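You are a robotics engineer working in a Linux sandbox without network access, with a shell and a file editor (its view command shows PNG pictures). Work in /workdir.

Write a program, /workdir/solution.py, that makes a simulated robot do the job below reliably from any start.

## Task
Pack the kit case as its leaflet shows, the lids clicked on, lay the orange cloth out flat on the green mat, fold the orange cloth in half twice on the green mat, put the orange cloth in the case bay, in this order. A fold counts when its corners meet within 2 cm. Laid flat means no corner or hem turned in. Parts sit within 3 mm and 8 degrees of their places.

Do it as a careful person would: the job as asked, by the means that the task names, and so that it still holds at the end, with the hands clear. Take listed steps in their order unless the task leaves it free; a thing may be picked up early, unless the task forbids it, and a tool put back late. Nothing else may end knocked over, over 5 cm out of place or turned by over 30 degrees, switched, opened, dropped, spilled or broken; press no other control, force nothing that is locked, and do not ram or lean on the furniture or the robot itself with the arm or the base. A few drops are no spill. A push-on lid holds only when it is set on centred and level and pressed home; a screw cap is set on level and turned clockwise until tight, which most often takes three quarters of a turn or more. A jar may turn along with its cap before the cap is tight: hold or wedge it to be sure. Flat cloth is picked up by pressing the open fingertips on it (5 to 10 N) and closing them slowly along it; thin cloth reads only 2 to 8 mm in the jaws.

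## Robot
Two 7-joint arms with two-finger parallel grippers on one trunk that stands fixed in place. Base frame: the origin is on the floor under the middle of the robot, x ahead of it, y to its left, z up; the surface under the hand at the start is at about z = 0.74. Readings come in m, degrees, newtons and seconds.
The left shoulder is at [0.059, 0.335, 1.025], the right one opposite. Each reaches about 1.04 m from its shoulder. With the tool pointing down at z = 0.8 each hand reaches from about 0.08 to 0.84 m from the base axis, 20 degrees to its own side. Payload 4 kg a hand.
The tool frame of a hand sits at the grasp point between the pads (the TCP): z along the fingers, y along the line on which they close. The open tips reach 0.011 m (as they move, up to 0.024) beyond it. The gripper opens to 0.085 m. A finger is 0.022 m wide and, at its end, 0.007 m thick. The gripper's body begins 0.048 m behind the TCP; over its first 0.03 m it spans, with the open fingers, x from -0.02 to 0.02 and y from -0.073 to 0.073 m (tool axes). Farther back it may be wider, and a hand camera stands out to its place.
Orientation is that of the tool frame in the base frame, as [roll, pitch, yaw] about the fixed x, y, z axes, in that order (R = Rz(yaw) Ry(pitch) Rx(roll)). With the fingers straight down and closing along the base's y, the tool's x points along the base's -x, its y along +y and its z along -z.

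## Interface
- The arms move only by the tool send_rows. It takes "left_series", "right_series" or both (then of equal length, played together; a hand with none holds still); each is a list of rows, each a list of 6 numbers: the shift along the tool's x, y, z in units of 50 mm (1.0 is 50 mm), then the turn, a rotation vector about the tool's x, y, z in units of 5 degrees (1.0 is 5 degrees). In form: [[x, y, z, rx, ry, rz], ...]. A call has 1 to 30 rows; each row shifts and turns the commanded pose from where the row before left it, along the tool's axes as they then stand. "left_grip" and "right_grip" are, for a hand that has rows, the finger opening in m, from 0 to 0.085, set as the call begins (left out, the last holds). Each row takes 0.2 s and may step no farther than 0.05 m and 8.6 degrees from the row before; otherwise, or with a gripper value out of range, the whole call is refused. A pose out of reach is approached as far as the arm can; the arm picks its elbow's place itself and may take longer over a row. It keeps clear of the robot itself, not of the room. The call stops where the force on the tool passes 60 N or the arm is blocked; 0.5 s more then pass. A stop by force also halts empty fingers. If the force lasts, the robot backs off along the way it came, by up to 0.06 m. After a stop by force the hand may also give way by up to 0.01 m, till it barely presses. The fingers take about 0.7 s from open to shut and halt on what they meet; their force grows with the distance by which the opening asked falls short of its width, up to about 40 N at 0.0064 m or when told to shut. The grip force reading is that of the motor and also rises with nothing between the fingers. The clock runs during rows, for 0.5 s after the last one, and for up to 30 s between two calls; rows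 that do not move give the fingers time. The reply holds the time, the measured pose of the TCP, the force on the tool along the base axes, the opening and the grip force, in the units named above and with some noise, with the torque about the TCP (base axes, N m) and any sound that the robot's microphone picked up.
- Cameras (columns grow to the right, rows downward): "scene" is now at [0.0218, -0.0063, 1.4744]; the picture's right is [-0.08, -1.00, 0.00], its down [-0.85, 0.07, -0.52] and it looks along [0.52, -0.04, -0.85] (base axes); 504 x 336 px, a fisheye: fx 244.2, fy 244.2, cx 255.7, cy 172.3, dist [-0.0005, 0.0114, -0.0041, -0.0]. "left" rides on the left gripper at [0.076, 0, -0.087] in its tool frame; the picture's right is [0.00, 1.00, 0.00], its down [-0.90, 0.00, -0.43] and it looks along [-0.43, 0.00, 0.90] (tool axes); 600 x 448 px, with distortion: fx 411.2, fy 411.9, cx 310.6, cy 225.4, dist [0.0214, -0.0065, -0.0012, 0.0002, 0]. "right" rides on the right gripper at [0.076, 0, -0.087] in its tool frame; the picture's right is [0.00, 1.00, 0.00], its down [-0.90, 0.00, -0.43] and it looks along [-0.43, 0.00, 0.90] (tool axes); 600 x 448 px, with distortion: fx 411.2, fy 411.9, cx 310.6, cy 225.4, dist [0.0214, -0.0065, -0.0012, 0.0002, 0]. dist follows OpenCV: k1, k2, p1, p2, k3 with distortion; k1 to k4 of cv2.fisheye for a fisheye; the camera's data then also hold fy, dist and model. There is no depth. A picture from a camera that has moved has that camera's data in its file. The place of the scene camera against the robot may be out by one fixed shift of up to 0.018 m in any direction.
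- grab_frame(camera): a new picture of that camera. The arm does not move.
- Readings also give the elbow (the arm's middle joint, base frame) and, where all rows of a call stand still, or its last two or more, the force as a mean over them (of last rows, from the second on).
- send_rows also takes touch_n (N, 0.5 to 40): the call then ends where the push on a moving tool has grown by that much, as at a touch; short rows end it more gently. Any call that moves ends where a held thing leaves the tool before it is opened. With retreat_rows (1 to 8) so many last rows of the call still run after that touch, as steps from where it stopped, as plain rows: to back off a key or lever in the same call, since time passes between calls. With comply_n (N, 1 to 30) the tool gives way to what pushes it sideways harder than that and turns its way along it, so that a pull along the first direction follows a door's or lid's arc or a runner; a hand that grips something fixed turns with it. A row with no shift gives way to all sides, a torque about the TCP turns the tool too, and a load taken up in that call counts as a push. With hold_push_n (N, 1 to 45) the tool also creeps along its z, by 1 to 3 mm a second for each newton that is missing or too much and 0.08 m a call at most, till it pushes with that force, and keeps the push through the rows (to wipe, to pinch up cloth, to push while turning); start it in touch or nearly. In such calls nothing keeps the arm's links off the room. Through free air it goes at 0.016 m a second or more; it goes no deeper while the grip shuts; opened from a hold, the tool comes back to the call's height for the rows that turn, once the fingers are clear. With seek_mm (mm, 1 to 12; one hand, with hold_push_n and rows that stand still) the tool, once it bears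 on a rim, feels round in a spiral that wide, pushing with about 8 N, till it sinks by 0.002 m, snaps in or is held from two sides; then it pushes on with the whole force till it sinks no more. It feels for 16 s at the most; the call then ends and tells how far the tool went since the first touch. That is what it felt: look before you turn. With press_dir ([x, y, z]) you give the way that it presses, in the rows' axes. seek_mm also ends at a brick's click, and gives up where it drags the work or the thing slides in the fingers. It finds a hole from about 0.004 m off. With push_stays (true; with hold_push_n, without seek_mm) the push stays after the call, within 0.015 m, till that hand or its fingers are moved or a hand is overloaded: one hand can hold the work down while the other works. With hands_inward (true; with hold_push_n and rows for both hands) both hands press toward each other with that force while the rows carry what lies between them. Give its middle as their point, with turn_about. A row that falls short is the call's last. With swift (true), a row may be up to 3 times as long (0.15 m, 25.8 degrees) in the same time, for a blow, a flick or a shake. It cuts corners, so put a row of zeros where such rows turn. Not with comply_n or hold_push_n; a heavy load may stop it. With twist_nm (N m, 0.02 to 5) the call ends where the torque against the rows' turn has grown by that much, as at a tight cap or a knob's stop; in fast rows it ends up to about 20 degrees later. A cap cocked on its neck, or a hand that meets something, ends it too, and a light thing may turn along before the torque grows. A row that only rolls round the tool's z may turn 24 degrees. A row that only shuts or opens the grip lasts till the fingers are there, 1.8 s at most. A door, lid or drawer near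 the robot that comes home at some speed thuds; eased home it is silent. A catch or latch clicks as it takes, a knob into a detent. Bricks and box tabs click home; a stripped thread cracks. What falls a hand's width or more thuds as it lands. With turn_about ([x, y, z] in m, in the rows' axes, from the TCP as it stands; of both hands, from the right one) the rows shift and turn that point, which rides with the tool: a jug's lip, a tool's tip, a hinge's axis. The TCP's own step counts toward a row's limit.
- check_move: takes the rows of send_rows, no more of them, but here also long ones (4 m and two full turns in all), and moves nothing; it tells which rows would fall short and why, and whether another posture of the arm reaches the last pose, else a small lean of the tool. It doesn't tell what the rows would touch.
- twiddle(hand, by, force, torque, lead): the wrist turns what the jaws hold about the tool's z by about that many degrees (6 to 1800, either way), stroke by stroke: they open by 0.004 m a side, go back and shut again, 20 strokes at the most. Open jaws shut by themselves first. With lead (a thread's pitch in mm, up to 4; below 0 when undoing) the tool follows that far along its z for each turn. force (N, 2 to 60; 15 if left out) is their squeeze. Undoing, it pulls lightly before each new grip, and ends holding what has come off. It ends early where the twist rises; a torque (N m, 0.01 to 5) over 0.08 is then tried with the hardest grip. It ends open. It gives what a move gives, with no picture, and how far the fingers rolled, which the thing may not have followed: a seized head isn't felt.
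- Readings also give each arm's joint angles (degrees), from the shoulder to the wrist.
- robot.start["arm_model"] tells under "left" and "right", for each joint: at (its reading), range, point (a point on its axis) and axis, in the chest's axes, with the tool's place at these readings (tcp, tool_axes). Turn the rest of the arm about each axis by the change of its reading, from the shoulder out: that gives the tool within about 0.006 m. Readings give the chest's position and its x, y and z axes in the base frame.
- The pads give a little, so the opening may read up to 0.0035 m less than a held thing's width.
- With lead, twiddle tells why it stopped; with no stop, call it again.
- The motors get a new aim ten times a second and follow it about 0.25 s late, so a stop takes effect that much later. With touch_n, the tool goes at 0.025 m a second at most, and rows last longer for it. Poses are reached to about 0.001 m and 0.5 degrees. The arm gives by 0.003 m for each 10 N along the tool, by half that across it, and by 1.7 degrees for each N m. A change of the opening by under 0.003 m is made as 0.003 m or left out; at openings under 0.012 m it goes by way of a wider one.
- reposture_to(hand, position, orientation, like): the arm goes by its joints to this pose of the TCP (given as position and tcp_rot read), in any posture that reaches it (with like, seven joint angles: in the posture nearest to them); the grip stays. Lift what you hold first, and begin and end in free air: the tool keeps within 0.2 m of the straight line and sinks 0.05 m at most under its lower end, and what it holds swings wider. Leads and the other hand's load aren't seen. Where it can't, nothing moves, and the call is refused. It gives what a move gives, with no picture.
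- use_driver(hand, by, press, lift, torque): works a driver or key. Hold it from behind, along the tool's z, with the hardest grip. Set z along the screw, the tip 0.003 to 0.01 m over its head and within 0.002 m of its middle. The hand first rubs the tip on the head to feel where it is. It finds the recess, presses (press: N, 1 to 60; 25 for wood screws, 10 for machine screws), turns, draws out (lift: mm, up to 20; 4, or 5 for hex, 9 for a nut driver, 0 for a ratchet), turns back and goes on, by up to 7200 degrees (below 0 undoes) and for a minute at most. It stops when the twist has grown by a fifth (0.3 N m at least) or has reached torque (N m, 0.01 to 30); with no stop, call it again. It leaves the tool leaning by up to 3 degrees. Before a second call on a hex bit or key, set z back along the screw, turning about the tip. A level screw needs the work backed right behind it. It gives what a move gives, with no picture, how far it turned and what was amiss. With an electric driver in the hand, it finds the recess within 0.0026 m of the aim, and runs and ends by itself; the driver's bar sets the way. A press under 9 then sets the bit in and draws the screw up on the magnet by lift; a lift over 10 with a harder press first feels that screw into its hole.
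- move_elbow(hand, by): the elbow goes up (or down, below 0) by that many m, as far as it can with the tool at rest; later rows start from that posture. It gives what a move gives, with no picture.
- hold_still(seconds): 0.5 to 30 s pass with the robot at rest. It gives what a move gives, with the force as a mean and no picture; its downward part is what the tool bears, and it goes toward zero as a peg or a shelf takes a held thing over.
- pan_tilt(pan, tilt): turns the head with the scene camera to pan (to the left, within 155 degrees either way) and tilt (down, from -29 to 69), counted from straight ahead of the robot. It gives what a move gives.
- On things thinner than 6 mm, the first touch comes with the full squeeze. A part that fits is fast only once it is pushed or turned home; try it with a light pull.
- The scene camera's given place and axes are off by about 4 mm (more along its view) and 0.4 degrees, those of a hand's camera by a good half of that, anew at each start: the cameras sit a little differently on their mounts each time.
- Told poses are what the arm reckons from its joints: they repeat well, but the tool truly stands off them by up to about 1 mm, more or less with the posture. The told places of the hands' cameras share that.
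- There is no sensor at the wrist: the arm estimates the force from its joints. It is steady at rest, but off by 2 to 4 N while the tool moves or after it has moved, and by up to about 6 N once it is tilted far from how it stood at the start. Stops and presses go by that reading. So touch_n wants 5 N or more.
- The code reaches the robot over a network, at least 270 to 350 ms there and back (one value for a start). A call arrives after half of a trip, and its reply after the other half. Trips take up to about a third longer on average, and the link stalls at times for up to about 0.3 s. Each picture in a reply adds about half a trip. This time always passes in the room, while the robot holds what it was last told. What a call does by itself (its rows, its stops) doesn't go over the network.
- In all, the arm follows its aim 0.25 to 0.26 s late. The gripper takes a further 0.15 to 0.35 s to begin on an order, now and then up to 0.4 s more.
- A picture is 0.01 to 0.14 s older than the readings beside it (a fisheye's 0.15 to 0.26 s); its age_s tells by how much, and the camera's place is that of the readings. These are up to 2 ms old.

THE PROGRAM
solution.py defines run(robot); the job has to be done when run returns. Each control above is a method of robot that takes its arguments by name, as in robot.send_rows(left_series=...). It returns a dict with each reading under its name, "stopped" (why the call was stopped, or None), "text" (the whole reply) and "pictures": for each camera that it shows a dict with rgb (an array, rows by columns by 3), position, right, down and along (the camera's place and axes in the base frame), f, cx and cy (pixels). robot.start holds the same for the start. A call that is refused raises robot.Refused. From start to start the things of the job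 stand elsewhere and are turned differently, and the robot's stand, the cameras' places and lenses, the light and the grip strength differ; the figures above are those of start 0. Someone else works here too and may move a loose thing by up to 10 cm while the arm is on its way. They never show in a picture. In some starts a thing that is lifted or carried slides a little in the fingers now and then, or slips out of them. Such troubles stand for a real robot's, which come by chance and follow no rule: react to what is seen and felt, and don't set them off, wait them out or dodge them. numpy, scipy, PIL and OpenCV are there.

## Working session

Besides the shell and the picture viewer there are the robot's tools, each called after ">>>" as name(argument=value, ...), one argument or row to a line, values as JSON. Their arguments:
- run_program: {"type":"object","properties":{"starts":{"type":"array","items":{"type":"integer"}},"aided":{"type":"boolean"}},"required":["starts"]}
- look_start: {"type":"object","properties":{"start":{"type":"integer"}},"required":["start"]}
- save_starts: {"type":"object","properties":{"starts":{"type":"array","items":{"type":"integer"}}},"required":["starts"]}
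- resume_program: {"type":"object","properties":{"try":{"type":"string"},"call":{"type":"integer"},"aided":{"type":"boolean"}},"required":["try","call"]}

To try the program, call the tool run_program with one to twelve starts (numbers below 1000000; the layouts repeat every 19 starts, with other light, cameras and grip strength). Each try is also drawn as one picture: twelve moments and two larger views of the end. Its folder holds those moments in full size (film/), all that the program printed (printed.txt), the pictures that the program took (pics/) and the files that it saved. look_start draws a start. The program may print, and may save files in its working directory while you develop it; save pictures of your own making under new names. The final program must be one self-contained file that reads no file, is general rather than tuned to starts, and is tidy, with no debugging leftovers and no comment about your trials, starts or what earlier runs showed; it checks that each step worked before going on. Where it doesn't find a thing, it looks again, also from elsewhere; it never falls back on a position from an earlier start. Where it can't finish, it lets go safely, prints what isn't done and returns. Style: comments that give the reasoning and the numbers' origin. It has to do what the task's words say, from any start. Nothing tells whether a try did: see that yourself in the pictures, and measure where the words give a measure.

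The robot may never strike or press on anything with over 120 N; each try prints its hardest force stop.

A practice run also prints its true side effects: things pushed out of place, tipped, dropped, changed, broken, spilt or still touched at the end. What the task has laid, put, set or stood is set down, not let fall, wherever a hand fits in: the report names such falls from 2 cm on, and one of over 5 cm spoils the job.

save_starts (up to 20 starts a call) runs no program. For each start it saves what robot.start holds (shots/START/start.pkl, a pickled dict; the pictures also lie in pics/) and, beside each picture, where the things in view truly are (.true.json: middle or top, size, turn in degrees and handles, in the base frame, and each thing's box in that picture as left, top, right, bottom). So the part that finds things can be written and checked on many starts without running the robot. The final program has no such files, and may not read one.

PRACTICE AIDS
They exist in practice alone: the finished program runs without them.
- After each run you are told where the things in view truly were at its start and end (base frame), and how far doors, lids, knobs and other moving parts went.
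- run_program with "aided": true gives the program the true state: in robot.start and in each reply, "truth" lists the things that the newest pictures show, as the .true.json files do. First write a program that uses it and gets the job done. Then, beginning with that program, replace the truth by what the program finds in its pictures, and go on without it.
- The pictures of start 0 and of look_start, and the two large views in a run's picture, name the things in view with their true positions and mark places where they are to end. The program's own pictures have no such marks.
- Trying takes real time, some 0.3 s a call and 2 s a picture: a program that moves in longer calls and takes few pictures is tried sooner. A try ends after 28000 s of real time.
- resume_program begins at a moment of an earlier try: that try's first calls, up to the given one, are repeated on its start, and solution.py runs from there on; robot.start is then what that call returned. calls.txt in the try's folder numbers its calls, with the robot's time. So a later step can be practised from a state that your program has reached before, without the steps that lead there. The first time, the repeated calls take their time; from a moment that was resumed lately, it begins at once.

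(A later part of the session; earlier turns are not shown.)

```bash
cd /workdir; ls runs | tail -14; sed -n '/^361 /,$p' runs/047_start84/log.txt | cut -c1-230; cat dev/t16.py
```

```text
045_start57
046_start57
047_start78
047_start81
047_start82
047_start83
047_start84
047_start85
047_start86
047_start87
047_start89
047_start91
047_start93
047_start94
361 pic right 409_right [[0.517, -0.176, 0.741], [0.764, -0.107, 0.745], [0.759, -0.109, 0.746], [0.516, -0.18, 0.743]] 0.51 0.752
SHEET 0.516 [ 0.6156 -0.0611] 15.7 [0.2605 0.1784] 0.0054
362 l 0.5871 0.0375 0.8880 285 1 -6 F -1.5 -0.6 1.3 w 0.0399 0.0 q 34 43 16 68 -17 66 -121 t 783.6 1897  
362 r 0.6430 -0.1614 0.8902 -255 -1 6 F -1.0 0.0 1.7 w 0.0405 0.1 q 20 46 17 60 -18 74 -78 t 783.6 1897  
363 l 0.5960 0.0051 0.8003 286 1 -6 F -0.4 -1.0 0.5 w 0.0399 0.0 q 36 51 15 68 -19 58 -122 t 785.0 1900  
363 r 0.6333 -0.1266 0.7999 -255 -2 6 F -0.6 0.8 0.3 w 0.0405 0.1 q 23 52 15 67 -20 63 -79 t 785.0 1900  
364 l 0.5988 0.0051 0.7605 286 2 -6 F 0.5 0.0 -0.4 w 0.0399 0.0 q 35 54 14 70 -20 53 -121 t 786.2 1902  
364 r 0.6332 -0.1272 0.7594 -254 -2 6 F 0.0 0.7 0.6 w 0.0405 0.0 q 23 55 14 68 -21 58 -77 t 786.2 1902  
365 l 0.5976 0.0039 0.7413 286 2 -6 F 0.4 0.6 1.7 w 0.0399 0.1 q 36 56 14 70 -20 51 -121 t 788.3 1906 {'touch_n': 5} ["stopped in row 6 (left hand): the force on the tool changed by as much as was asked; the commanded pose now lie
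366 r 0.6338 -0.1273 0.7420 -254 -2 6 F -1.1 0.0 1.8 w 0.0405 0.0 q 22 57 14 69 -21 56 -76 t 790.4 1913 {'touch_n': 5} ["stopped in row 6 (right hand): the force on the tool changed by as much as was asked; the commanded pose now 
367 l 0.5988 0.0044 0.7409 286 2 -6 F -0.1 1.1 7.6 w 0.0399 1.1 q 35 56 14 70 -21 51 -121 t 791.8 1918 {'hold_push_n': 9} 
367 r 0.6344 -0.1269 0.7415 -254 -2 6 F -1.6 -1.6 8.1 w 0.0405 0.7 q 22 57 14 69 -21 56 -76 t 791.8 1918 {'hold_push_n': 9} 
368 l 0.5986 0.0025 0.7427 285 2 -6 F -0.1 -2.0 8.3 w 0.0092 0.9 q 36 56 14 70 -21 51 -120 t 794.5 1929 {'hold_push_n': 9} 
368 r 0.6350 -0.1251 0.7434 -255 -1 6 F -0.6 0.6 8.8 w 0.0083 2.5 q 23 56 14 69 -22 56 -77 t 794.5 1929 {'hold_push_n': 9} 
369 l 0.5987 0.0029 0.7425 285 2 -6 F 0.3 -2.8 7.7 w 0.0024 15.4 q 35 56 14 70 -21 51 -120 t 800.6 1955  
369 r 0.6347 -0.1250 0.7434 -255 -1 6 F -0.7 0.1 8.9 w 0.0032 22.5 q 23 56 14 69 -21 56 -77 t 800.6 1955  
370 l 0.5987 0.0029 0.7425 285 2 -6 F 0.3 -2.8 7.6 w 0.0024 14.8 q 35 56 14 70 -21 51 -120 t 801.8 1959  
370 r 0.6347 -0.1250 0.7434 -255 -1 6 F -0.5 0.1 8.6 w 0.0032 22.4 q 23 56 14 69 -21 56 -77 t 801.8 1959  
GRIP thin [0.0024, 0.0032]
371 l 0.5985 0.0037 0.7405 286 2 -6 F -0.9 -0.3 8.2 w 0.0444 0.1 q 35 56 14 70 -21 51 -120 t 804.0 1968 {'hold_push_n': 9} 
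371 r 0.6340 -0.1257 0.7407 -254 -2 6 F -0.7 0.3 8.0 w 0.0452 0.2 q 22 57 14 69 -22 56 -76 t 804.0 1968 {'hold_push_n': 9} 
TROUBLE the pinch caught too little
372 l 0.5985 0.0038 0.7405 286 2 -6 F -1.0 -0.3 8.2 w 0.0444 1.0 q 35 56 14 70 -21 51 -120 t 805.3 1972  
372 r 0.6341 -0.1257 0.7406 -254 -2 6 F -0.7 0.5 8.4 w 0.0452 0.1 q 22 57 14 69 -22 56 -76 t 805.3 1972  
373 l 0.6081 0.0046 0.8111 286 2 -6 F -0.4 -1.1 -1.0 w 0.044 0.1 q 35 52 16 65 -19 60 -122 t 806.9 1976  
373 r 0.6432 -0.1268 0.8115 -254 -2 6 F -1.1 -1.1 0.7 w 0.0449 0.0 q 22 52 15 63 -20 66 -79 t 806.9 1976  
374 l 0.6081 0.0041 0.8193 286 2 -6 F -1.8 -2.8 -0.2 w 0.044 0.0 q 35 51 16 64 -19 61 -122 t 808.1 1977  
374 r 0.6433 -0.1263 0.8199 -254 -2 6 F -1.5 -1.1 -0.4 w 0.0449 0.1 q 22 52 15 63 -20 67 -79 t 808.1 1977  
375 l 0.4005 0.3995 1.0016 180 0 0 F -1.5 -1.7 0.1 w 0.0852 0.0 q -17 7 -6 102 1 69 10 t 812.0 1980  
375 r 0.6627 -0.1140 1.0601 -180 25 0 F -1.6 -0.8 1.8 w 0.0848 0.2 q 29 27 7 68 6 61 -25 t 812.0 1980  
376 pic right 425_right [[0.525, -0.18, 0.742], [0.766, -0.107, 0.744], [0.758, -0.109, 0.746], [0.522, -0.178, 0.743]] 0.51 0.752
SHEET 0.504 [ 0.6179 -0.062 ] 16.1 [0.2589 0.1756] 0.0057
377 l 0.5884 0.0380 0.8900 287 2 -6 F -0.4 -0.9 -1.5 w 0.0405 0.1 q 29 42 5 68 -9 65 -128 t 817.5 1988  
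377 r 0.6484 -0.1621 0.8902 -253 -1 6 F -1.4 -0.4 0.2 w 0.0405 0.1 q 19 47 16 59 -18 75 -76 t 817.5 1988  
378 l 0.5977 0.0037 0.8001 287 2 -6 F -1.7 -3.6 1.1 w 0.0405 0.1 q 31 51 5 68 -10 56 -130 t 819.7 1991  
378 r 0.6387 -0.1269 0.7998 -253 -2 6 F 0.3 -1.0 -1.0 w 0.0405 0.1 q 23 53 15 65 -19 64 -77 t 819.7 1991  
379 l 0.5979 0.0030 0.7599 287 2 -6 F -0.5 -0.1 0.6 w 0.0405 0.0 q 31 54 5 69 -11 52 -128 t 820.9 1993  
379 r 0.6377 -0.1281 0.7602 -253 -2 6 F -1.3 0.4 1.0 w 0.0405 0.0 q 22 55 14 67 -20 59 -76 t 820.9 1993  
380 l 0.5993 0.0031 0.7414 287 2 -6 F -0.9 -1.5 1.4 w 0.0405 1.1 q 31 56 5 70 -11 49 -128 t 823.0 1998 {'touch_n': 5} ["stopped in row 6 (left hand): the force on the tool changed by as much as was asked; the commanded pose now li
381 r 0.6380 -0.1278 0.7418 -253 -2 6 F -1.4 -1.0 2.6 w 0.0408 0.4 q 22 57 14 67 -21 57 -76 t 825.1 2005 {'touch_n': 5} ["stopped in row 6 (right hand): the force on the tool changed by as much as was asked; the commanded pose now
382 l 0.6003 0.0026 0.7409 287 2 -6 F -1.6 -0.4 9.1 w 0.0408 0.2 q 31 56 5 69 -11 49 -128 t 826.5 2012 {'hold_push_n': 9} 
382 r 0.6384 -0.1275 0.7412 -253 -2 6 F -2.6 -1.1 8.6 w 0.0408 1.3 q 22 57 14 67 -21 57 -76 t 826.5 2012 {'hold_push_n': 9} 
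383 l 0.6008 0.0014 0.7427 287 2 -6 F -0.1 -1.5 9.0 w 0.008 1.5 q 31 56 5 69 -11 49 -128 t 829.1 2025 {'hold_push_n': 9} 
383 r 0.6396 -0.1265 0.7430 -253 -1 6 F -2.2 -0.3 9.2 w 0.008 3.4 q 22 57 14 68 -21 57 -76 t 829.1 2025 {'hold_push_n': 9} 
384 l 0.6007 0.0014 0.7426 287 2 -6 F 0.0 -0.5 9.4 w 0.0041 25.6 q 31 56 5 69 -11 49 -128 t 831.0 2033  
384 r 0.6392 -0.1261 0.7431 -253 -1 6 F -1.7 -0.3 8.1 w 0.0024 21.7 q 22 57 13 67 -21 57 -76 t 831.0 2033  
385 l 0.6007 0.0014 0.7426 287 2 -6 F 0.1 -0.5 9.5 w 0.0041 25.4 q 31 56 5 69 -11 49 -128 t 832.3 2040  
385 r 0.6392 -0.1261 0.7431 -253 -1 6 F -1.7 -0.2 8.1 w 0.0024 21.0 q 22 57 13 67 -21 57 -76 t 832.3 2040  
GRIP thin [0.0041, 0.0024]
386 l 0.6003 0.0021 0.7404 287 2 -6 F -0.7 0.9 8.8 w 0.0444 0.9 q 31 56 5 69 -11 50 -128 t 834.5 2051 {'hold_push_n': 9} 
386 r 0.6393 -0.1265 0.7404 -253 -2 6 F -2.2 -0.4 8.4 w 0.0449 1.2 q 22 57 13 67 -21 57 -76 t 834.5 2051 {'hold_push_n': 9} 
TROUBLE the pinch caught too little
387 l 0.6003 0.0021 0.7404 287 2 -6 F -0.7 0.9 8.9 w 0.0444 1.0 q 31 56 5 69 -11 50 -128 t 835.7 2056  
387 r 0.6393 -0.1265 0.7404 -253 -2 6 F -2.3 -0.4 8.3 w 0.0449 1.2 q 22 57 13 67 -21 57 -76 t 835.7 2056  
388 l 0.6096 0.0026 0.8097 287 2 -6 F -0.8 0.1 2.0 w 0.044 0.1 q 31 52 7 64 -11 59 -129 t 837.3 2063  
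388 r 0.6478 -0.1264 0.8093 -253 -2 6 F -0.9 0.7 -1.2 w 0.0444 0.0 q 22 53 14 62 -19 66 -78 t 837.3 2063  
389 l 0.6089 0.0029 0.8201 287 2 -6 F 0.2 -1.7 1.5 w 0.044 0.1 q 31 51 7 64 -11 60 -129 t 838.4 2064  
389 r 0.6482 -0.1262 0.8204 -253 -2 6 F 0.5 1.9 -0.9 w 0.0444 0.1 q 22 53 15 61 -19 68 -78 t 838.4 2064  
390 l 0.3998 0.4003 0.9992 180 0 -0 F -1.3 -0.4 0.8 w 0.0852 0.1 q -29 7 -20 103 2 69 9 t 842.4 2069  
390 r 0.6620 -0.1143 1.0596 -180 25 -0 F -2.4 0.2 2.1 w 0.0852 0.1 q 29 27 7 68 7 61 -25 t 842.4 2069  
391 pic right 441_right [[0.524, -0.179, 0.742], [0.767, -0.107, 0.746], [0.752, -0.117, 0.745], [0.52, -0.177, 0.743]] 0.51 0.754
SHEET 0.504 [ 0.6179 -0.0618] 15.6 [0.2597 0.1753] 0.0058
392 l 0.5894 0.0371 0.8888 287 1 -6 F -1.0 -2.0 1.5 w 0.0399 0.0 q 26 43 0 67 -4 65 -132 t 847.0 2076  
392 r 0.6487 -0.1608 0.8904 -253 -2 6 F -0.7 -0.7 1.5 w 0.0405 0.1 q 19 48 15 58 -18 76 -76 t 847.0 2076  
393 l 0.5974 0.0045 0.8004 287 2 -6 F -1.2 -2.7 0.3 w 0.0399 0.0 q 28 51 0 68 -4 56 -133 t 848.6 2078  
393 r 0.6377 -0.1271 0.7989 -253 -2 5 F -0.3 0.0 2.1 w 0.0405 0.1 q 22 53 14 65 -19 64 -77 t 848.6 2078  
394 l 0.5986 0.0029 0.7603 287 2 -6 F -0.4 -2.3 2.0 w 0.0399 0.0 q 28 54 0 69 -5 51 -132 t 849.9 2079  
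394 r 0.6384 -0.1273 0.7605 -253 -2 6 F 0.4 0.6 0.7 w 0.0405 0.0 q 22 56 13 67 -20 59 -76 t 849.9 2079  
395 l 0.5977 0.0029 0.7412 287 2 -6 F 0.1 -0.8 2.0 w 0.0399 0.1 q 28 56 0 70 -5 49 -132 t 852.0 2084 {'touch_n': 5} ["stopped in row 6 (left hand): the force on the tool changed by as much as was asked; the commanded pose now lies
396 r 0.6390 -0.1266 0.7416 -253 -2 6 F 0.4 0.8 3.1 w 0.0405 0.1 q 22 57 13 67 -21 57 -75 t 854.1 2092 {'touch_n': 5} ["stopped in row 6 (right hand): the force on the tool changed by as much as was asked; the commanded pose now l
397 l 0.5988 0.0024 0.7411 287 2 -6 F -1.4 1.0 8.5 w 0.0405 0.6 q 29 56 0 70 -5 49 -132 t 855.5 2099 {'hold_push_n': 9} 
397 r 0.6388 -0.1266 0.7412 -253 -2 6 F -1.1 0.0 7.7 w 0.0405 0.5 q 22 57 13 68 -21 57 -75 t 855.5 2099 {'hold_push_n': 9} 
398 l 0.5995 0.0009 0.7432 287 2 -6 F 1.0 -0.8 9.2 w 0.0092 3.0 q 29 56 0 70 -5 48 -132 t 858.3 2111 {'hold_push_n': 9} 
398 r 0.6399 -0.1263 0.7430 -253 -1 6 F -1.0 -0.4 9.0 w 0.0092 1.6 q 22 57 13 68 -21 56 -75 t 858.3 2111 {'hold_push_n': 9} 
399 l 0.5991 0.0013 0.7428 287 2 -6 F 1.2 -0.8 9.3 w 0.0044 20.9 q 29 56 0 69 -5 49 -132 t 864.4 2133  
399 r 0.6402 -0.1259 0.7429 -253 -1 6 F -1.1 0.5 9.3 w 0.0027 16.4 q 22 57 13 67 -21 57 -75 t 864.4 2133  
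400 l 0.5991 0.0013 0.7428 287 2 -6 F 1.3 -0.8 9.4 w 0.0044 21.2 q 29 56 0 69 -5 49 -132 t 865.6 2136  
400 r 0.6402 -0.1259 0.7429 -253 -1 6 F -1.1 0.4 9.3 w 0.0027 16.3 q 22 57 13 67 -21 57 -75 t 865.6 2136  
401 l 0.5983 0.0025 0.7511 287 2 -6 F 0.1 -0.6 0.3 w 0.0036 35.1 q 29 55 0 69 -5 50 -132 t 867.3 2145  
401 r 0.6386 -0.1266 0.7530 -253 -2 6 F -1.4 0.6 1.1 w 0.0027 15.6 q 22 56 13 67 -20 58 -76 t 867.3 2145  
GRIP [0.0036, 0.0027]
402 l 0.5970 0.0044 0.8962 287 2 -6 F -0.3 -2.0 -0.3 w 0.0036 34.7 q 30 45 2 61 -6 69 -133 t 869.2 2156  
402 r 0.6372 -0.1266 0.8962 -253 -2 5 F -2.0 -0.5 -0.5 w 0.0024 15.1 q 23 47 15 58 -17 76 -80 t 869.2 2156  
403 l 0.3998 0.0123 0.8828 270 -0 -6 F -0.7 0.1 -0.4 w 0.0036 34.3 q 36 26 -4 99 -3 49 -128 t 871.8 2171  
403 r 0.4003 -0.1230 0.8825 -270 0 6 F -0.9 1.0 -0.1 w 0.0024 15.7 q 41 20 19 111 -16 48 -102 t 871.8 2171  
404 l 0.4755 0.0137 0.7777 270 -0 -6 F -0.3 -1.4 -0.1 w 0.0036 34.9 q 31 42 -4 93 -2 40 -122 t 874.3 2183  
404 r 0.4751 -0.1239 0.7779 -270 -0 6 F -0.5 -0.1 1.6 w 0.0024 16.0 q 32 38 14 104 -24 38 -91 t 874.3 2183  
405 l 0.6355 0.0131 0.7658 270 0 -6 F -0.9 -1.2 -0.3 w 0.0036 34.3 q 24 59 -4 58 -2 59 -115 t 876.6 2195  
405 r 0.6345 -0.1241 0.7654 -270 0 6 F -0.2 0.4 -0.7 w 0.0024 16.0 q 24 54 16 71 -23 56 -91 t 876.6 2195  
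406 l 0.6497 0.0136 0.7534 270 -0 -6 F -0.1 -0.5 2.2 w 0.0036 34.0 q 23 62 -4 53 -2 61 -114 t 877.8 2203  
406 r 0.6503 -0.1230 0.7529 -270 0 6 F -1.6 1.5 -0.3 w 0.0024 15.9 q 24 57 16 67 -23 57 -92 t 877.8 2203  
407 l 0.6496 0.0135 0.7526 270 -0 -6 F -0.1 -0.4 2.0 w 0.0348 0.1 q 23 62 -4 53 -2 61 -114 t 879.5 2210  
407 r 0.6501 -0.1229 0.7530 -270 0 6 F -1.8 1.4 -0.2 w 0.0355 0.0 q 24 56 16 67 -23 57 -92 t 879.5 2210  
408 l 0.6865 0.0135 0.7584 270 -0 -6 F -0.3 -1.4 -0.3 w 0.0348 0.0 q 23 67 -3 40 -2 70 -113 t 881.5 2215  
408 r 0.6868 -0.1238 0.7574 -270 0 6 F -2.5 1.2 1.7 w 0.0355 0.0 q 22 61 17 56 -23 63 -93 t 881.5 2215  
409 l 0.6859 0.0129 0.8202 270 -0 -6 F -0.7 -0.9 0.3 w 0.0348 0.1 q 23 64 -3 36 -2 77 -114 t 882.8 2217  
409 r 0.6872 -0.1228 0.8209 -270 0 6 F -1.0 0.3 -1.3 w 0.0355 0.1 q 22 57 18 52 -22 71 -95 t 882.8 2217  
410 l 0.3993 0.4007 0.9992 180 0 -0 F 0.4 -1.2 -0.6 w 0.0852 0.0 q -34 8 -25 102 3 69 7 t 886.8 2221  
410 r 0.6642 -0.1142 1.0598 -180 25 0 F -2.9 0.6 2.2 w 0.0852 0.2 q 28 28 7 68 7 61 -25 t 886.8 2221  
411 pic right 462_right [[0.477, -0.044, 0.747], [0.479, -0.045, 0.741], [0.557, -0.147, 0.742], [0.542, -0.135, 0.742]] 0.31 0.77
412 r 0.5424 0.0042 1.0597 -180 25 -0 F -1.1 0.8 2.4 w 0.0852 0.1 q 49 23 7 75 15 63 -47 t 889.6 2225  
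413 pic right 464_right
SHEET 0.302 [ 0.5862 -0.0537] 89.1 [0.1829 0.16  ] 0.0389
# dev/t16.py cols px size run:k ... : top-down crops round the cloth at SHEET state k (negative from the end; a:b ranges)
exec(open('/workdir/dev/ds.py').read())
def top(d,px,size):
    v=V(d['file']); mid=prep(d)[2].middle; P=Plan(mid-size/2,mid+size/2-1e-6,size/px)
    im=np.dstack([P.of(v,v.rgb[...,k]) for k in(2,1,0)]).astype(np.uint8)[::-1,::-1].copy()
    im=np.clip(im*(225/np.percentile(im,97)),0,255).astype(np.uint8)
    for k,q in enumerate(d['C']):
        u=tuple((px-1-P.cell(q[:2])).round().astype(int).tolist()); cv2.circle(im,u,2,(255,255,0),1); cv2.putText(im,f'{k}',(u[0]+3,u[1]+10),0,.33,(255,255,255),1)
    cv2.putText(im,f"{d['run'][9:]}.{d['k']}",(2,12),0,.45,(0,255,255),1); return im
D=dataset(); ims=[]; px=int(sys.argv[2])
for a in sys.argv[4:]:
    r,k=a.split('/'); L=[d for d in D if d['run'].startswith(r.split('_')[0]) and d['run'].endswith('start'+r.split('_')[1])]
    for d in eval(f'L[{k}]') if ':' in k else [L[int(i)] for i in k.split(',')]: ims.append(top(d,px,float(sys.argv[3])))
mont(ims,int(sys.argv[1]),1,size=(px,px))
```

```bash
cd /workdir; python dev/t16.py 4 330 0.36 047_84/-4: 047_85/-4: 047_87/-3: 047_78/-1:; for s in 84 85 87 86 81 82 83 91 93; do echo $s $(grep -E '^GRIP' runs/047_start$s/log.txt | tail -5 | tr '\n' ' '); done
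```

```text
84 GRIP [0.0027] GRIP [0.0024, 0.002] GRIP thin [0.0024, 0.0032] GRIP thin [0.0041, 0.0024] GRIP [0.0036, 0.0027]
85 GRIP [0.0036] GRIP [0.0028, 0.0024] GRIP thin [0.0028, 0.0024] GRIP thin [0.0024, 0.0024] GRIP [0.0036, 0.0024]
87 GRIP [0.0024] GRIP [0.0021] GRIP [0.0024, 0.0024] GRIP thin [0.0028, 0.0024] GRIP [0.0035, 0.0024]
86 GRIP [0.0025, 0.0025] GRIP thin [0.0039, 0.0025] GRIP thin [0.0059, 0.0025] GRIP [0.0039, 0.0031] GRIP [0.0036, 0.0025]
81 GRIP [0.0036] GRIP [0.0026, 0.0026] GRIP thin [0.0023, 0.0023] GRIP [0.004, 0.0036] GRIP [0.004, 0.0043]
82 GRIP [0.0033] GRIP [0.0084] GRIP [0.0024, 0.0029] GRIP [0.0035, 0.0033] GRIP [0.004, 0.0044]
83 GRIP [0.0028, 0.0028] GRIP thin [0.0025, 0.0025] GRIP thin [0.0036, 0.0025] GRIP [0.0039, 0.0028] GRIP [0.0048, 0.0053]
91 GRIP thin [0.0] GRIP [0.0025] GRIP [0.0022, 0.0025] GRIP [0.0029, 0.004] GRIP [0.0122, 0.0043]
93 GRIP [0.0023] GRIP [0.0023] GRIP [0.0023, 0.0023] GRIP [0.0035, 0.0031] GRIP [0.0039, 0.0035]
```

View /workdir/v/a.png

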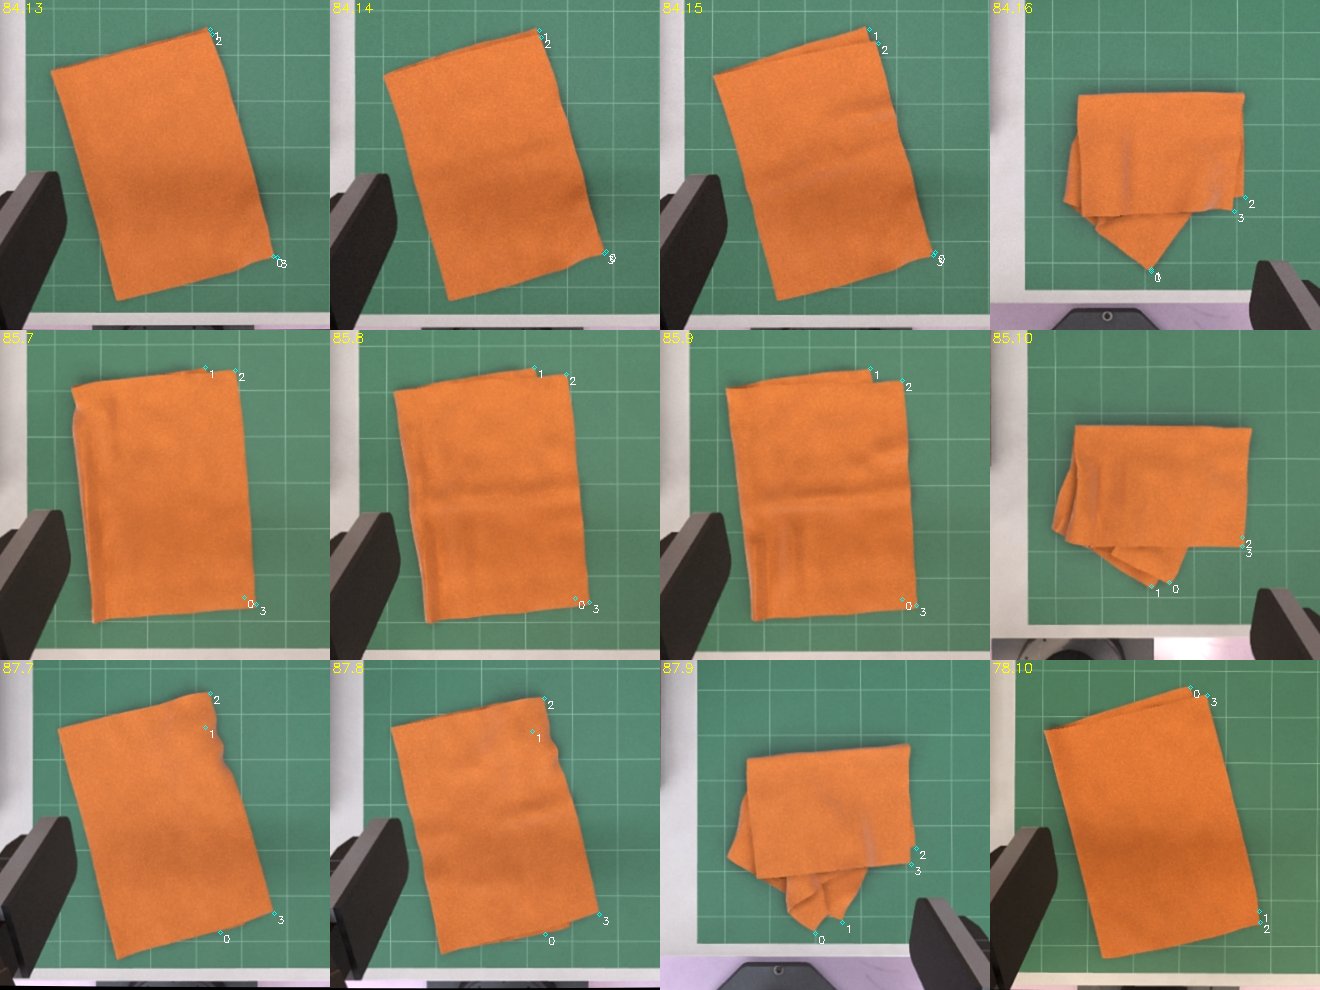

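```bash
cd /workdir; for r in 038 040 041 042; do echo == $r; python dev/sum.py $r 2>/dev/null | sed -E 's/<[^>]*>/!/g' | grep -oE '^[0-9]+|\[[0-9]+:[^]]*(F1|F2)[^]]*\]' | tr '\n' ' '; echo; done; sed -n '/def fold_once/,/def stow/p' src_042/40_cloth.py; cat dev/sum.py
```

```text
== 038

== 040
44 
== 041

== 042
57 [292:0.51 F1 3,8] [309:0.27 F2 26] [332:BAY F2 7] 58 [300:0.52 F1 4,7] [317:0.26 F2 19] [340:BAY F2 8] 60 [362:0.52 F1 9,7] [379:0.26 F2 25] [402:BAY F2 18] 61 [478:0.52 F1 16,27] [497:0.26 F2 64] 62 [345:0.55 F1 28,48] 63 [344:0.51 F1 9,5] [363:0.24 F2 25] [386:BAY F2 11] 65 [281:0.51 F1 12,4] [298:0.26 F2 24] [321:BAY F2 27] 67 [396:0.48 F1 29,9] 68 [453:0.49 F1 10,17] [473:0.26 F2 32] [496:BAY F2 186] 69 [288:0.51 F1 6,11] 71 [321:0.52 F1 13,7] [340:0.27 F2 26] 73 [274:0.51 F1 7,5] [296:0.28 F2 45] 
    def fold_once(self, sheet):
        """Lifted by its middle the cloth hangs in two equal halves.  It is laid down crosswise, so
        that the hands can stand side by side for the second fold.
        """
        hang, half, yaws = CLOTH[0] / 2, CLOTH[1] / 2 - INSET, {'left': 270, 'right': -90}
        self.pinch_across(sheet.xy, half, sheet.yaw + 90, yaws=yaws)
        top, turn = TABLE + hang + 0.01, bearing(self.mat) + 25
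        way = heading(turn + 90)
        end = vec(self.edge + 0.18, self.mat[1] + 0.05) + way * hang / 2
        start = end - way * (hang + 0.07)
        self.carry(self.pair(sheet.xy, top + 0.025, half, sheet.yaw + 90, 0, yaws),
                   self.pair(start, top + 0.02, half, turn, 0, yaws), settle=5)
        self.check_hold(HANDS)
        self.carry(*(self.pair(xy, z, half, turn, 0, yaws) for xy, z in self.slope(start, end, top, 0.75)[1:]),
                   speed=0.1)
        self.let_go(0.02, 0.01 * way)

    def fold_again(self, sheet):
        hang, half, tilt = CLOTH[1] / 2, 0.063, (20, 0)
        across = 45 + wrap(sheet.yaw + 45, 180)
        self.pinch_across(sheet.xy + 0.003 * heading(across), half, across, tilt, 0.05)
        self.carry(self.pair(sheet.xy, TABLE + hang + 0.03, half, across, tilt))
        y = self.mat[1] + 0.06
        self.draw_over_edge(y, half, hang, 0.21)
        self.carry(self.pair(vec(self.edge + 0.21, y), 0.753, half, tilt=10), speed=0.1, settle=1)
        self.let_go(0.02)

    # ---- stowing

    def take_folded(self, sheet):
        """Take all four layers by the far edge, which is the fold.

        A pinch from both sides would lift the top layers only.  So the near fingers pin the pile
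        down and stay, while the far ones plough under its edge: the hands follow the closing.
        """
        arms, across = self.arms, 90 + wrap(sheet.yaw - 90, 180)
        way, opening = heading(across - 90), 0.040
        xy = sheet.xy + way * (sheet.size[1] / 2 - 0.034 + opening / 2)
        spots = {hand: reachable(hand, p - vec(0, 0, 0, 0, *2 * way), along=heading(across))
                 for hand, p in self.pair(xy, TABLE, NARROW, across, 6).items()}
        arms.move({hand: reachable(hand, p) for hand, p in self.pair(xy, 0.90, NARROW + 0.04, across, 10).items()},
                  dict.fromkeys(HANDS, opening), speed=0.24)
        arms.move({hand: shifted(p, z=0.06) for hand, p in spots.items()})
        self.press_on(spots, opening)
        arms.play({hand: [arms.pose(hand)] * 3 for hand in HANDS}, hold_push_n=PRESS)
        for width in np.linspace(opening, 0, 6)[1:]:
            arms.play({hand: [shifted(arms.pose(hand), -way * opening / 10)] for hand in HANDS},
                      dict.fromkeys(HANDS, width))
        self.pick_up(HANDS)
        self.carry(self.pair(xy, 0.93, NARROW, across, 6))

    def stow(self, sheet):
# dev/sum.py RUNPREFIX : one line per start: the steps, and the true corner gaps after the folds
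exec(open('/workdir/dev/t.py').read())
def steps(run):
    out=[];C=None;ev=[];n=0;k=0;base=0
    for l in open(f'/workdir/runs/{run}/log.txt'):
        w=l.split()
        if not w: continue
        if w[0].isdigit(): n=int(w[0])
        if len(w)>3 and w[1]=='pic' and '[[' in l: C=np.array(eval(l[l.index('[['):l.index(']]')+2])); op=float(l[l.index(']]')+3:].split()[0])
        if w[0] in('SHEET','BAY'):
            d=lambda i,j:norm(C[i]-C[j])*1e3
            s=f'{float(w[1]):.2f}' if w[0]=='SHEET' else 'BAY'
            if op<.36 and k and w[0]=='BAY' or max(d(0,3),d(1,2))<60 and d(0,1)<150 and k: s=f'[{n}:{s} F2 {max(d(i,j) for i in range(4) for j in range(4)):.0f}]'
            elif max(d(0,3),d(1,2))<60 and k: s=f'[{n}:{s} F1 {d(0,3):.0f},{d(1,2):.0f}]'
            elif op>.95: s=f'[{n}:{s} z{(C[:,2].max()-.74)*1e3:.0f} f{float(l.split()[-1])*1e3:.0f}]'
            out.append(s); k+=1
        if w[0]=='SPAN': out.append(f'LAY{float(w[1])*1e3:.0f}')
        if w[0]=='STEP': out.append(w[1])
        if "'push_stays'" in l: out.append('stroke')
        if w[0] in('TROUBLE','END','REFUSED'): out.append(f'<{n}:{l.strip()[8:70]}>')
        if w[0]=='PRESS': out.append(l.strip())
    return ' '.join(out)
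for run in sorted(os.listdir('/workdir/runs')):
    if any(run.startswith(a) for a in sys.argv[1:]): print(run[9:],steps(run))
```

```bash
cd /workdir; cat dev/t.py dev/ds.py dev/t17.py dev/mk.py; cat dev/z4.py
```

```text
import glob,json,pickle,sys,os
_src=''.join(open(f).read() for f in sorted(glob.glob('/workdir/src/*.py')))
exec(compile(_src,'src','exec'))
sys.path.insert(0,'/workdir/dev')
from vw import load
from mont import mont
np.set_printoptions(precision=4,suppress=True,linewidth=200)
CAMAX=np.array([[0,1,0],[-.9023,0,-.4311],[-.4311,0,.9023]]).T
def say(*a): print(*a)
def V(f,fix=np.zeros(6),w=.085):
    c=load(f); v=View(c,fix); v.file=f
    if 'scene' not in f:
        u,_,vt=np.linalg.svd(CAMAX); ca=u@vt
        axes=v.told[1]@ca.T; tcp=v.told[0]-axes@vec(.076,0,-.087); v.hide_fingers(tcp,axes,w); v.tcp=tcp; v.tool=axes
    return v
def pics(run,cam=''): return sorted(glob.glob(f'/workdir/runs/{run}/pics/*{cam}.png'))
def bgr(v): return v.rgb[...,::-1].copy()

import re
def log(run):
    """pictures of a run with the width, truth so far"""
    out=[];w={'l':.085,'r':.085};T={};pose_={}
    for l in open(f'/workdir/runs/{run}/log.txt'):
        t=l.split()
        if len(t)>12 and t[1] in'lr' and 'w' in t: w[t[1]]=float(t[t.index('w')+1]); pose_[t[1]]=vec(*map(float,t[2:8]))
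        elif t and t[0]=='TRUTH':
            m=re.match(r'TRUTH (.*) (\[.*\]) tilt (\S+)',l)
            if m: T[m[1]]=vec(*eval(m[2]),float(m[3]))
        elif len(t)>3 and t[1]=='pic': out.append(dict(n=int(t[0]),cam=t[2],file=f'/workdir/runs/{run}/pics/{t[3].rstrip(".")}',w=w.get(t[2][0],0),T=dict(T),pose=pose_.get(t[2][0])))
    return out
def runfix(run,cam='left'): return calibrate([V(e['file']) for e in log(run) if e['cam']==cam][:4])
PARTS=[(c,k) for k in('pot','lid') for c in LEAFLET_ORDER]+[('dark','pusher')]
TN=lambda p:{'pot':'%s parts pot','lid':'%s pot lid','pusher':'%s pusher'}[p[1]]%p[0]
def layout(s):
    T={}
    for f in glob.glob(f'/workdir/shots/{s%19}/**/*.true.json',recursive=True):
        d=json.load(open(f)); d=d if isinstance(d,list) else d.get('things',d)
        for t in d: T[t['name']]=vec(*t.get('centre',t.get('top',[0,0,0])),0)
    return T
_n=[0]
# data set of overhead cloth views with the true corners
exec(open('/workdir/dev/t.py').read())
def dataset():
    D=[]
    for run in sorted(os.listdir('/workdir/runs')):
        if not (run[:3] in('031','033') or int(run[:3])>=40) or not os.path.exists(f'/workdir/runs/{run}/log.txt'): continue
        s=int(run.split('start')[1]); case=layout(s)['kit case'][:2]; mat=case-(.06,.365); C=None; f=None; k=0; laid=False
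        for l in open(f'/workdir/runs/{run}/log.txt'):
            w=l.split()
            if len(w)>3 and w[1]=='pic':
                if w[2]=='right': f=f'/workdir/runs/{run}/pics/{w[3].rstrip(".")}.png'
                if '[[' in l: C=np.array(eval(l[l.index('[['):l.index(']]')+2]))
            if w and w[0]=='SPAN': laid=True
            if w and w[0]=='SHEET': D.append(dict(run=run,k=k,file=f,C=C,mat=mat,case=case,laid=laid)); k+=1
    return D
def prep(d):
    c=Cloth(None,None,d['mat'],Case(d['case'],0)); v=V(d['file']); return c,v,c.outline([v],c.plan)
def kind(pair,C):
    i=[norm(C[:,:2]-p.xy).argmin() for p in pair]; e=[norm(C[:,:2]-p.xy).min() for p in pair]
    if max(e)>.022 or i[0]==i[1]: return 'one' if min(e)<.022 else 'none'
    return {1:'short',5:'short',3:'long'}.get(i[0]+i[1],'diag')
exec(open('/workdir/dev/ds.py').read())
D=[d for d in dataset() if d['run'].startswith('042')]
def halving(o,sheet,along):
    u, v = turned(o.points - sheet.xy, -along).T
    inner = abs(v) < 0.8 * abs(v).max()
    slope, offset = np.mean([np.polyfit(v[end], u[end], 1) for end in (inner & (u > 0), inner & (u < 0))], 0)
    return sheet.xy + offset * heading(along), along + 90 - np.degrees(np.arctan(slope))
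for d,e in zip(D,D[1:]):
    C=np.array(d['C']); E=np.array(e['C'])
    if d['run']!=e['run'] or norm(C[0]-C[3])<.3 or norm(E[0]-E[3])>.06: continue
    o=prep(d)[2]; s=o.sheet(); xy,ac=halving(o,s,s.yaw)
    M=np.array([(C[0]+C[3])/2,(C[1]+C[2])/2])[:,:2]
    w=unit((C[0]-C[3])[:2]); sg=np.sign(w@heading(s.yaw))
    f=lambda xy,ac: (sg*(M-xy)@heading(ac-90)*1000).round(1)
    lo=unit((E[0]+E[3]-E[1]-E[2])[:2]); hem=vec(lo[1],-lo[0]); hem*=np.sign(-hem[1])
    print(d['run'],'rect',f(s.xy,s.yaw+90),'fit',f(xy,ac),'shear',round(ac-90-s.yaw,1),'gap along (0-3,1-2)',[round((E[i]-E[j])[:2]@hem*1000) for i,j in((0,3),(1,2))],'lateral',[round((E[i]-E[j])[:2]@lo*1000) for i,j in((0,3),(1,2))],'z',((E[:,2]-.74)*1000).round(), 'far end' ,'01' if sg>0 else '23')
# dev/mk.py RUN[,RUN..] ['body'] : solution.py that goes on with the cloth from a moment of one of the RUNs
exec(open('/workdir/dev/t.py').read())
open('/workdir/solution.py','w').write('build failed')
body=sys.argv[2] if len(sys.argv)>2 else 'c.finish()'
body=open(body).read().replace('\n','\n    ') if body.endswith('.py') else body
cache='/workdir/dev/fixes.json'; F=json.load(open(cache)) if os.path.exists(cache) else {}; D={}
for run_ in sys.argv[1].split(','):
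    st=run_.split('start')[1]
    if st not in F: F[st]={h:runfix(run_,h).tolist() for h in HANDS}; json.dump(F,open(cache,'w'))
    D[st]=((layout(int(st))['kit case'][:2]-(.06,.365)).round(4).tolist(),F[st])
src=''.join(open(f).read() for f in sorted(glob.glob('/workdir/src/[0-8]*.py')))+open('/workdir/dev/hook.py').read()+open('/workdir/dev/pre.py').read()
src+=f'''
def run(robot):
    START=_os.getcwd().split('start')[-1]
    mat,fix={D}[START]
    arms,eyes,c=setup(robot,mat)
    for h,f in fix.items(): eyes.fix[h]=vec(*f)
    {body}
'''
compile(src,'s','exec'); open('/workdir/solution.py','w').write(src); print('built',list(D))
def state():
    o=c.look(); s=o.sheet(); say('SHEET', round(o.area / CLOTH.prod(), 3), s.xy.round(4), round(s.yaw, 1), s.size.round(4), round(s.flaw, 4)); return o,s
def C(): eyes.look('scene'); return vec(*TRUTH['orange cloth']['own_corners'])
o,sheet=state()
along=wrap(sheet.yaw,180); across=along+90; way=heading(along)
arms.move({hand: reachable(hand, p) for hand, p in c.pair(sheet.xy, 0.90, NARROW + 0.04, across, 10).items()}, speed=0.24)
for F,opening,stages in [(9,.055,(.04,.025,.009)),(16,.055,(.009,)),(9,.04,(.009,)),(16,.04,(.009,)),(5,.04,(.009,)),(9,.055,(.009,)),(25,.055,(.009,))]:
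    C0=C(); mid=C0[:,:2].mean(0)@way-sheet.xy@way
    spots=c.pair(sheet.xy+mid*way, TABLE, .07, across, 6)
    arms.move({hand: shifted(p, z=0.02) for hand, p in spots.items()},dict.fromkeys(HANDS,opening))
    for hand, p in spots.items(): arms.go(hand, shifted(p, z=-0.01), speed=0.025, touch_n=5)
    arms.play({hand: [arms.pose(hand)] * 4 for hand in HANDS}, hold_push_n=F)
    out=[]
    def note():
        d=(C()-C0)[:,:2]@way*1000; out.append('w%.1f/%.1f far %.0f,%.0f near %.0f,%.0f'%(arms.width('left')*1e3,arms.width('right')*1e3,*-d[[0,3]],*d[[1,2]]))
    for w in stages:
        arms.hold(dict.fromkeys(spots, w), 2, hold_push_n=F); note()
    arms.hold(dict.fromkeys(spots, 0), 2); note()
    low={hand:arms.pose(hand) for hand in HANDS}
    arms.move({hand: shifted(p, z=0.015) for hand,p in low.items()}, speed=0.05); note(); eyes.look('right'); say('STOP')
    say('NOTE',F,opening,' | '.join(out))
    arms.move(low,speed=.05)
    arms.hold(dict.fromkeys(spots, opening+.005), 3, hold_push_n=9)
    arms.rise(HANDS,.79,speed=.1)
state()
```

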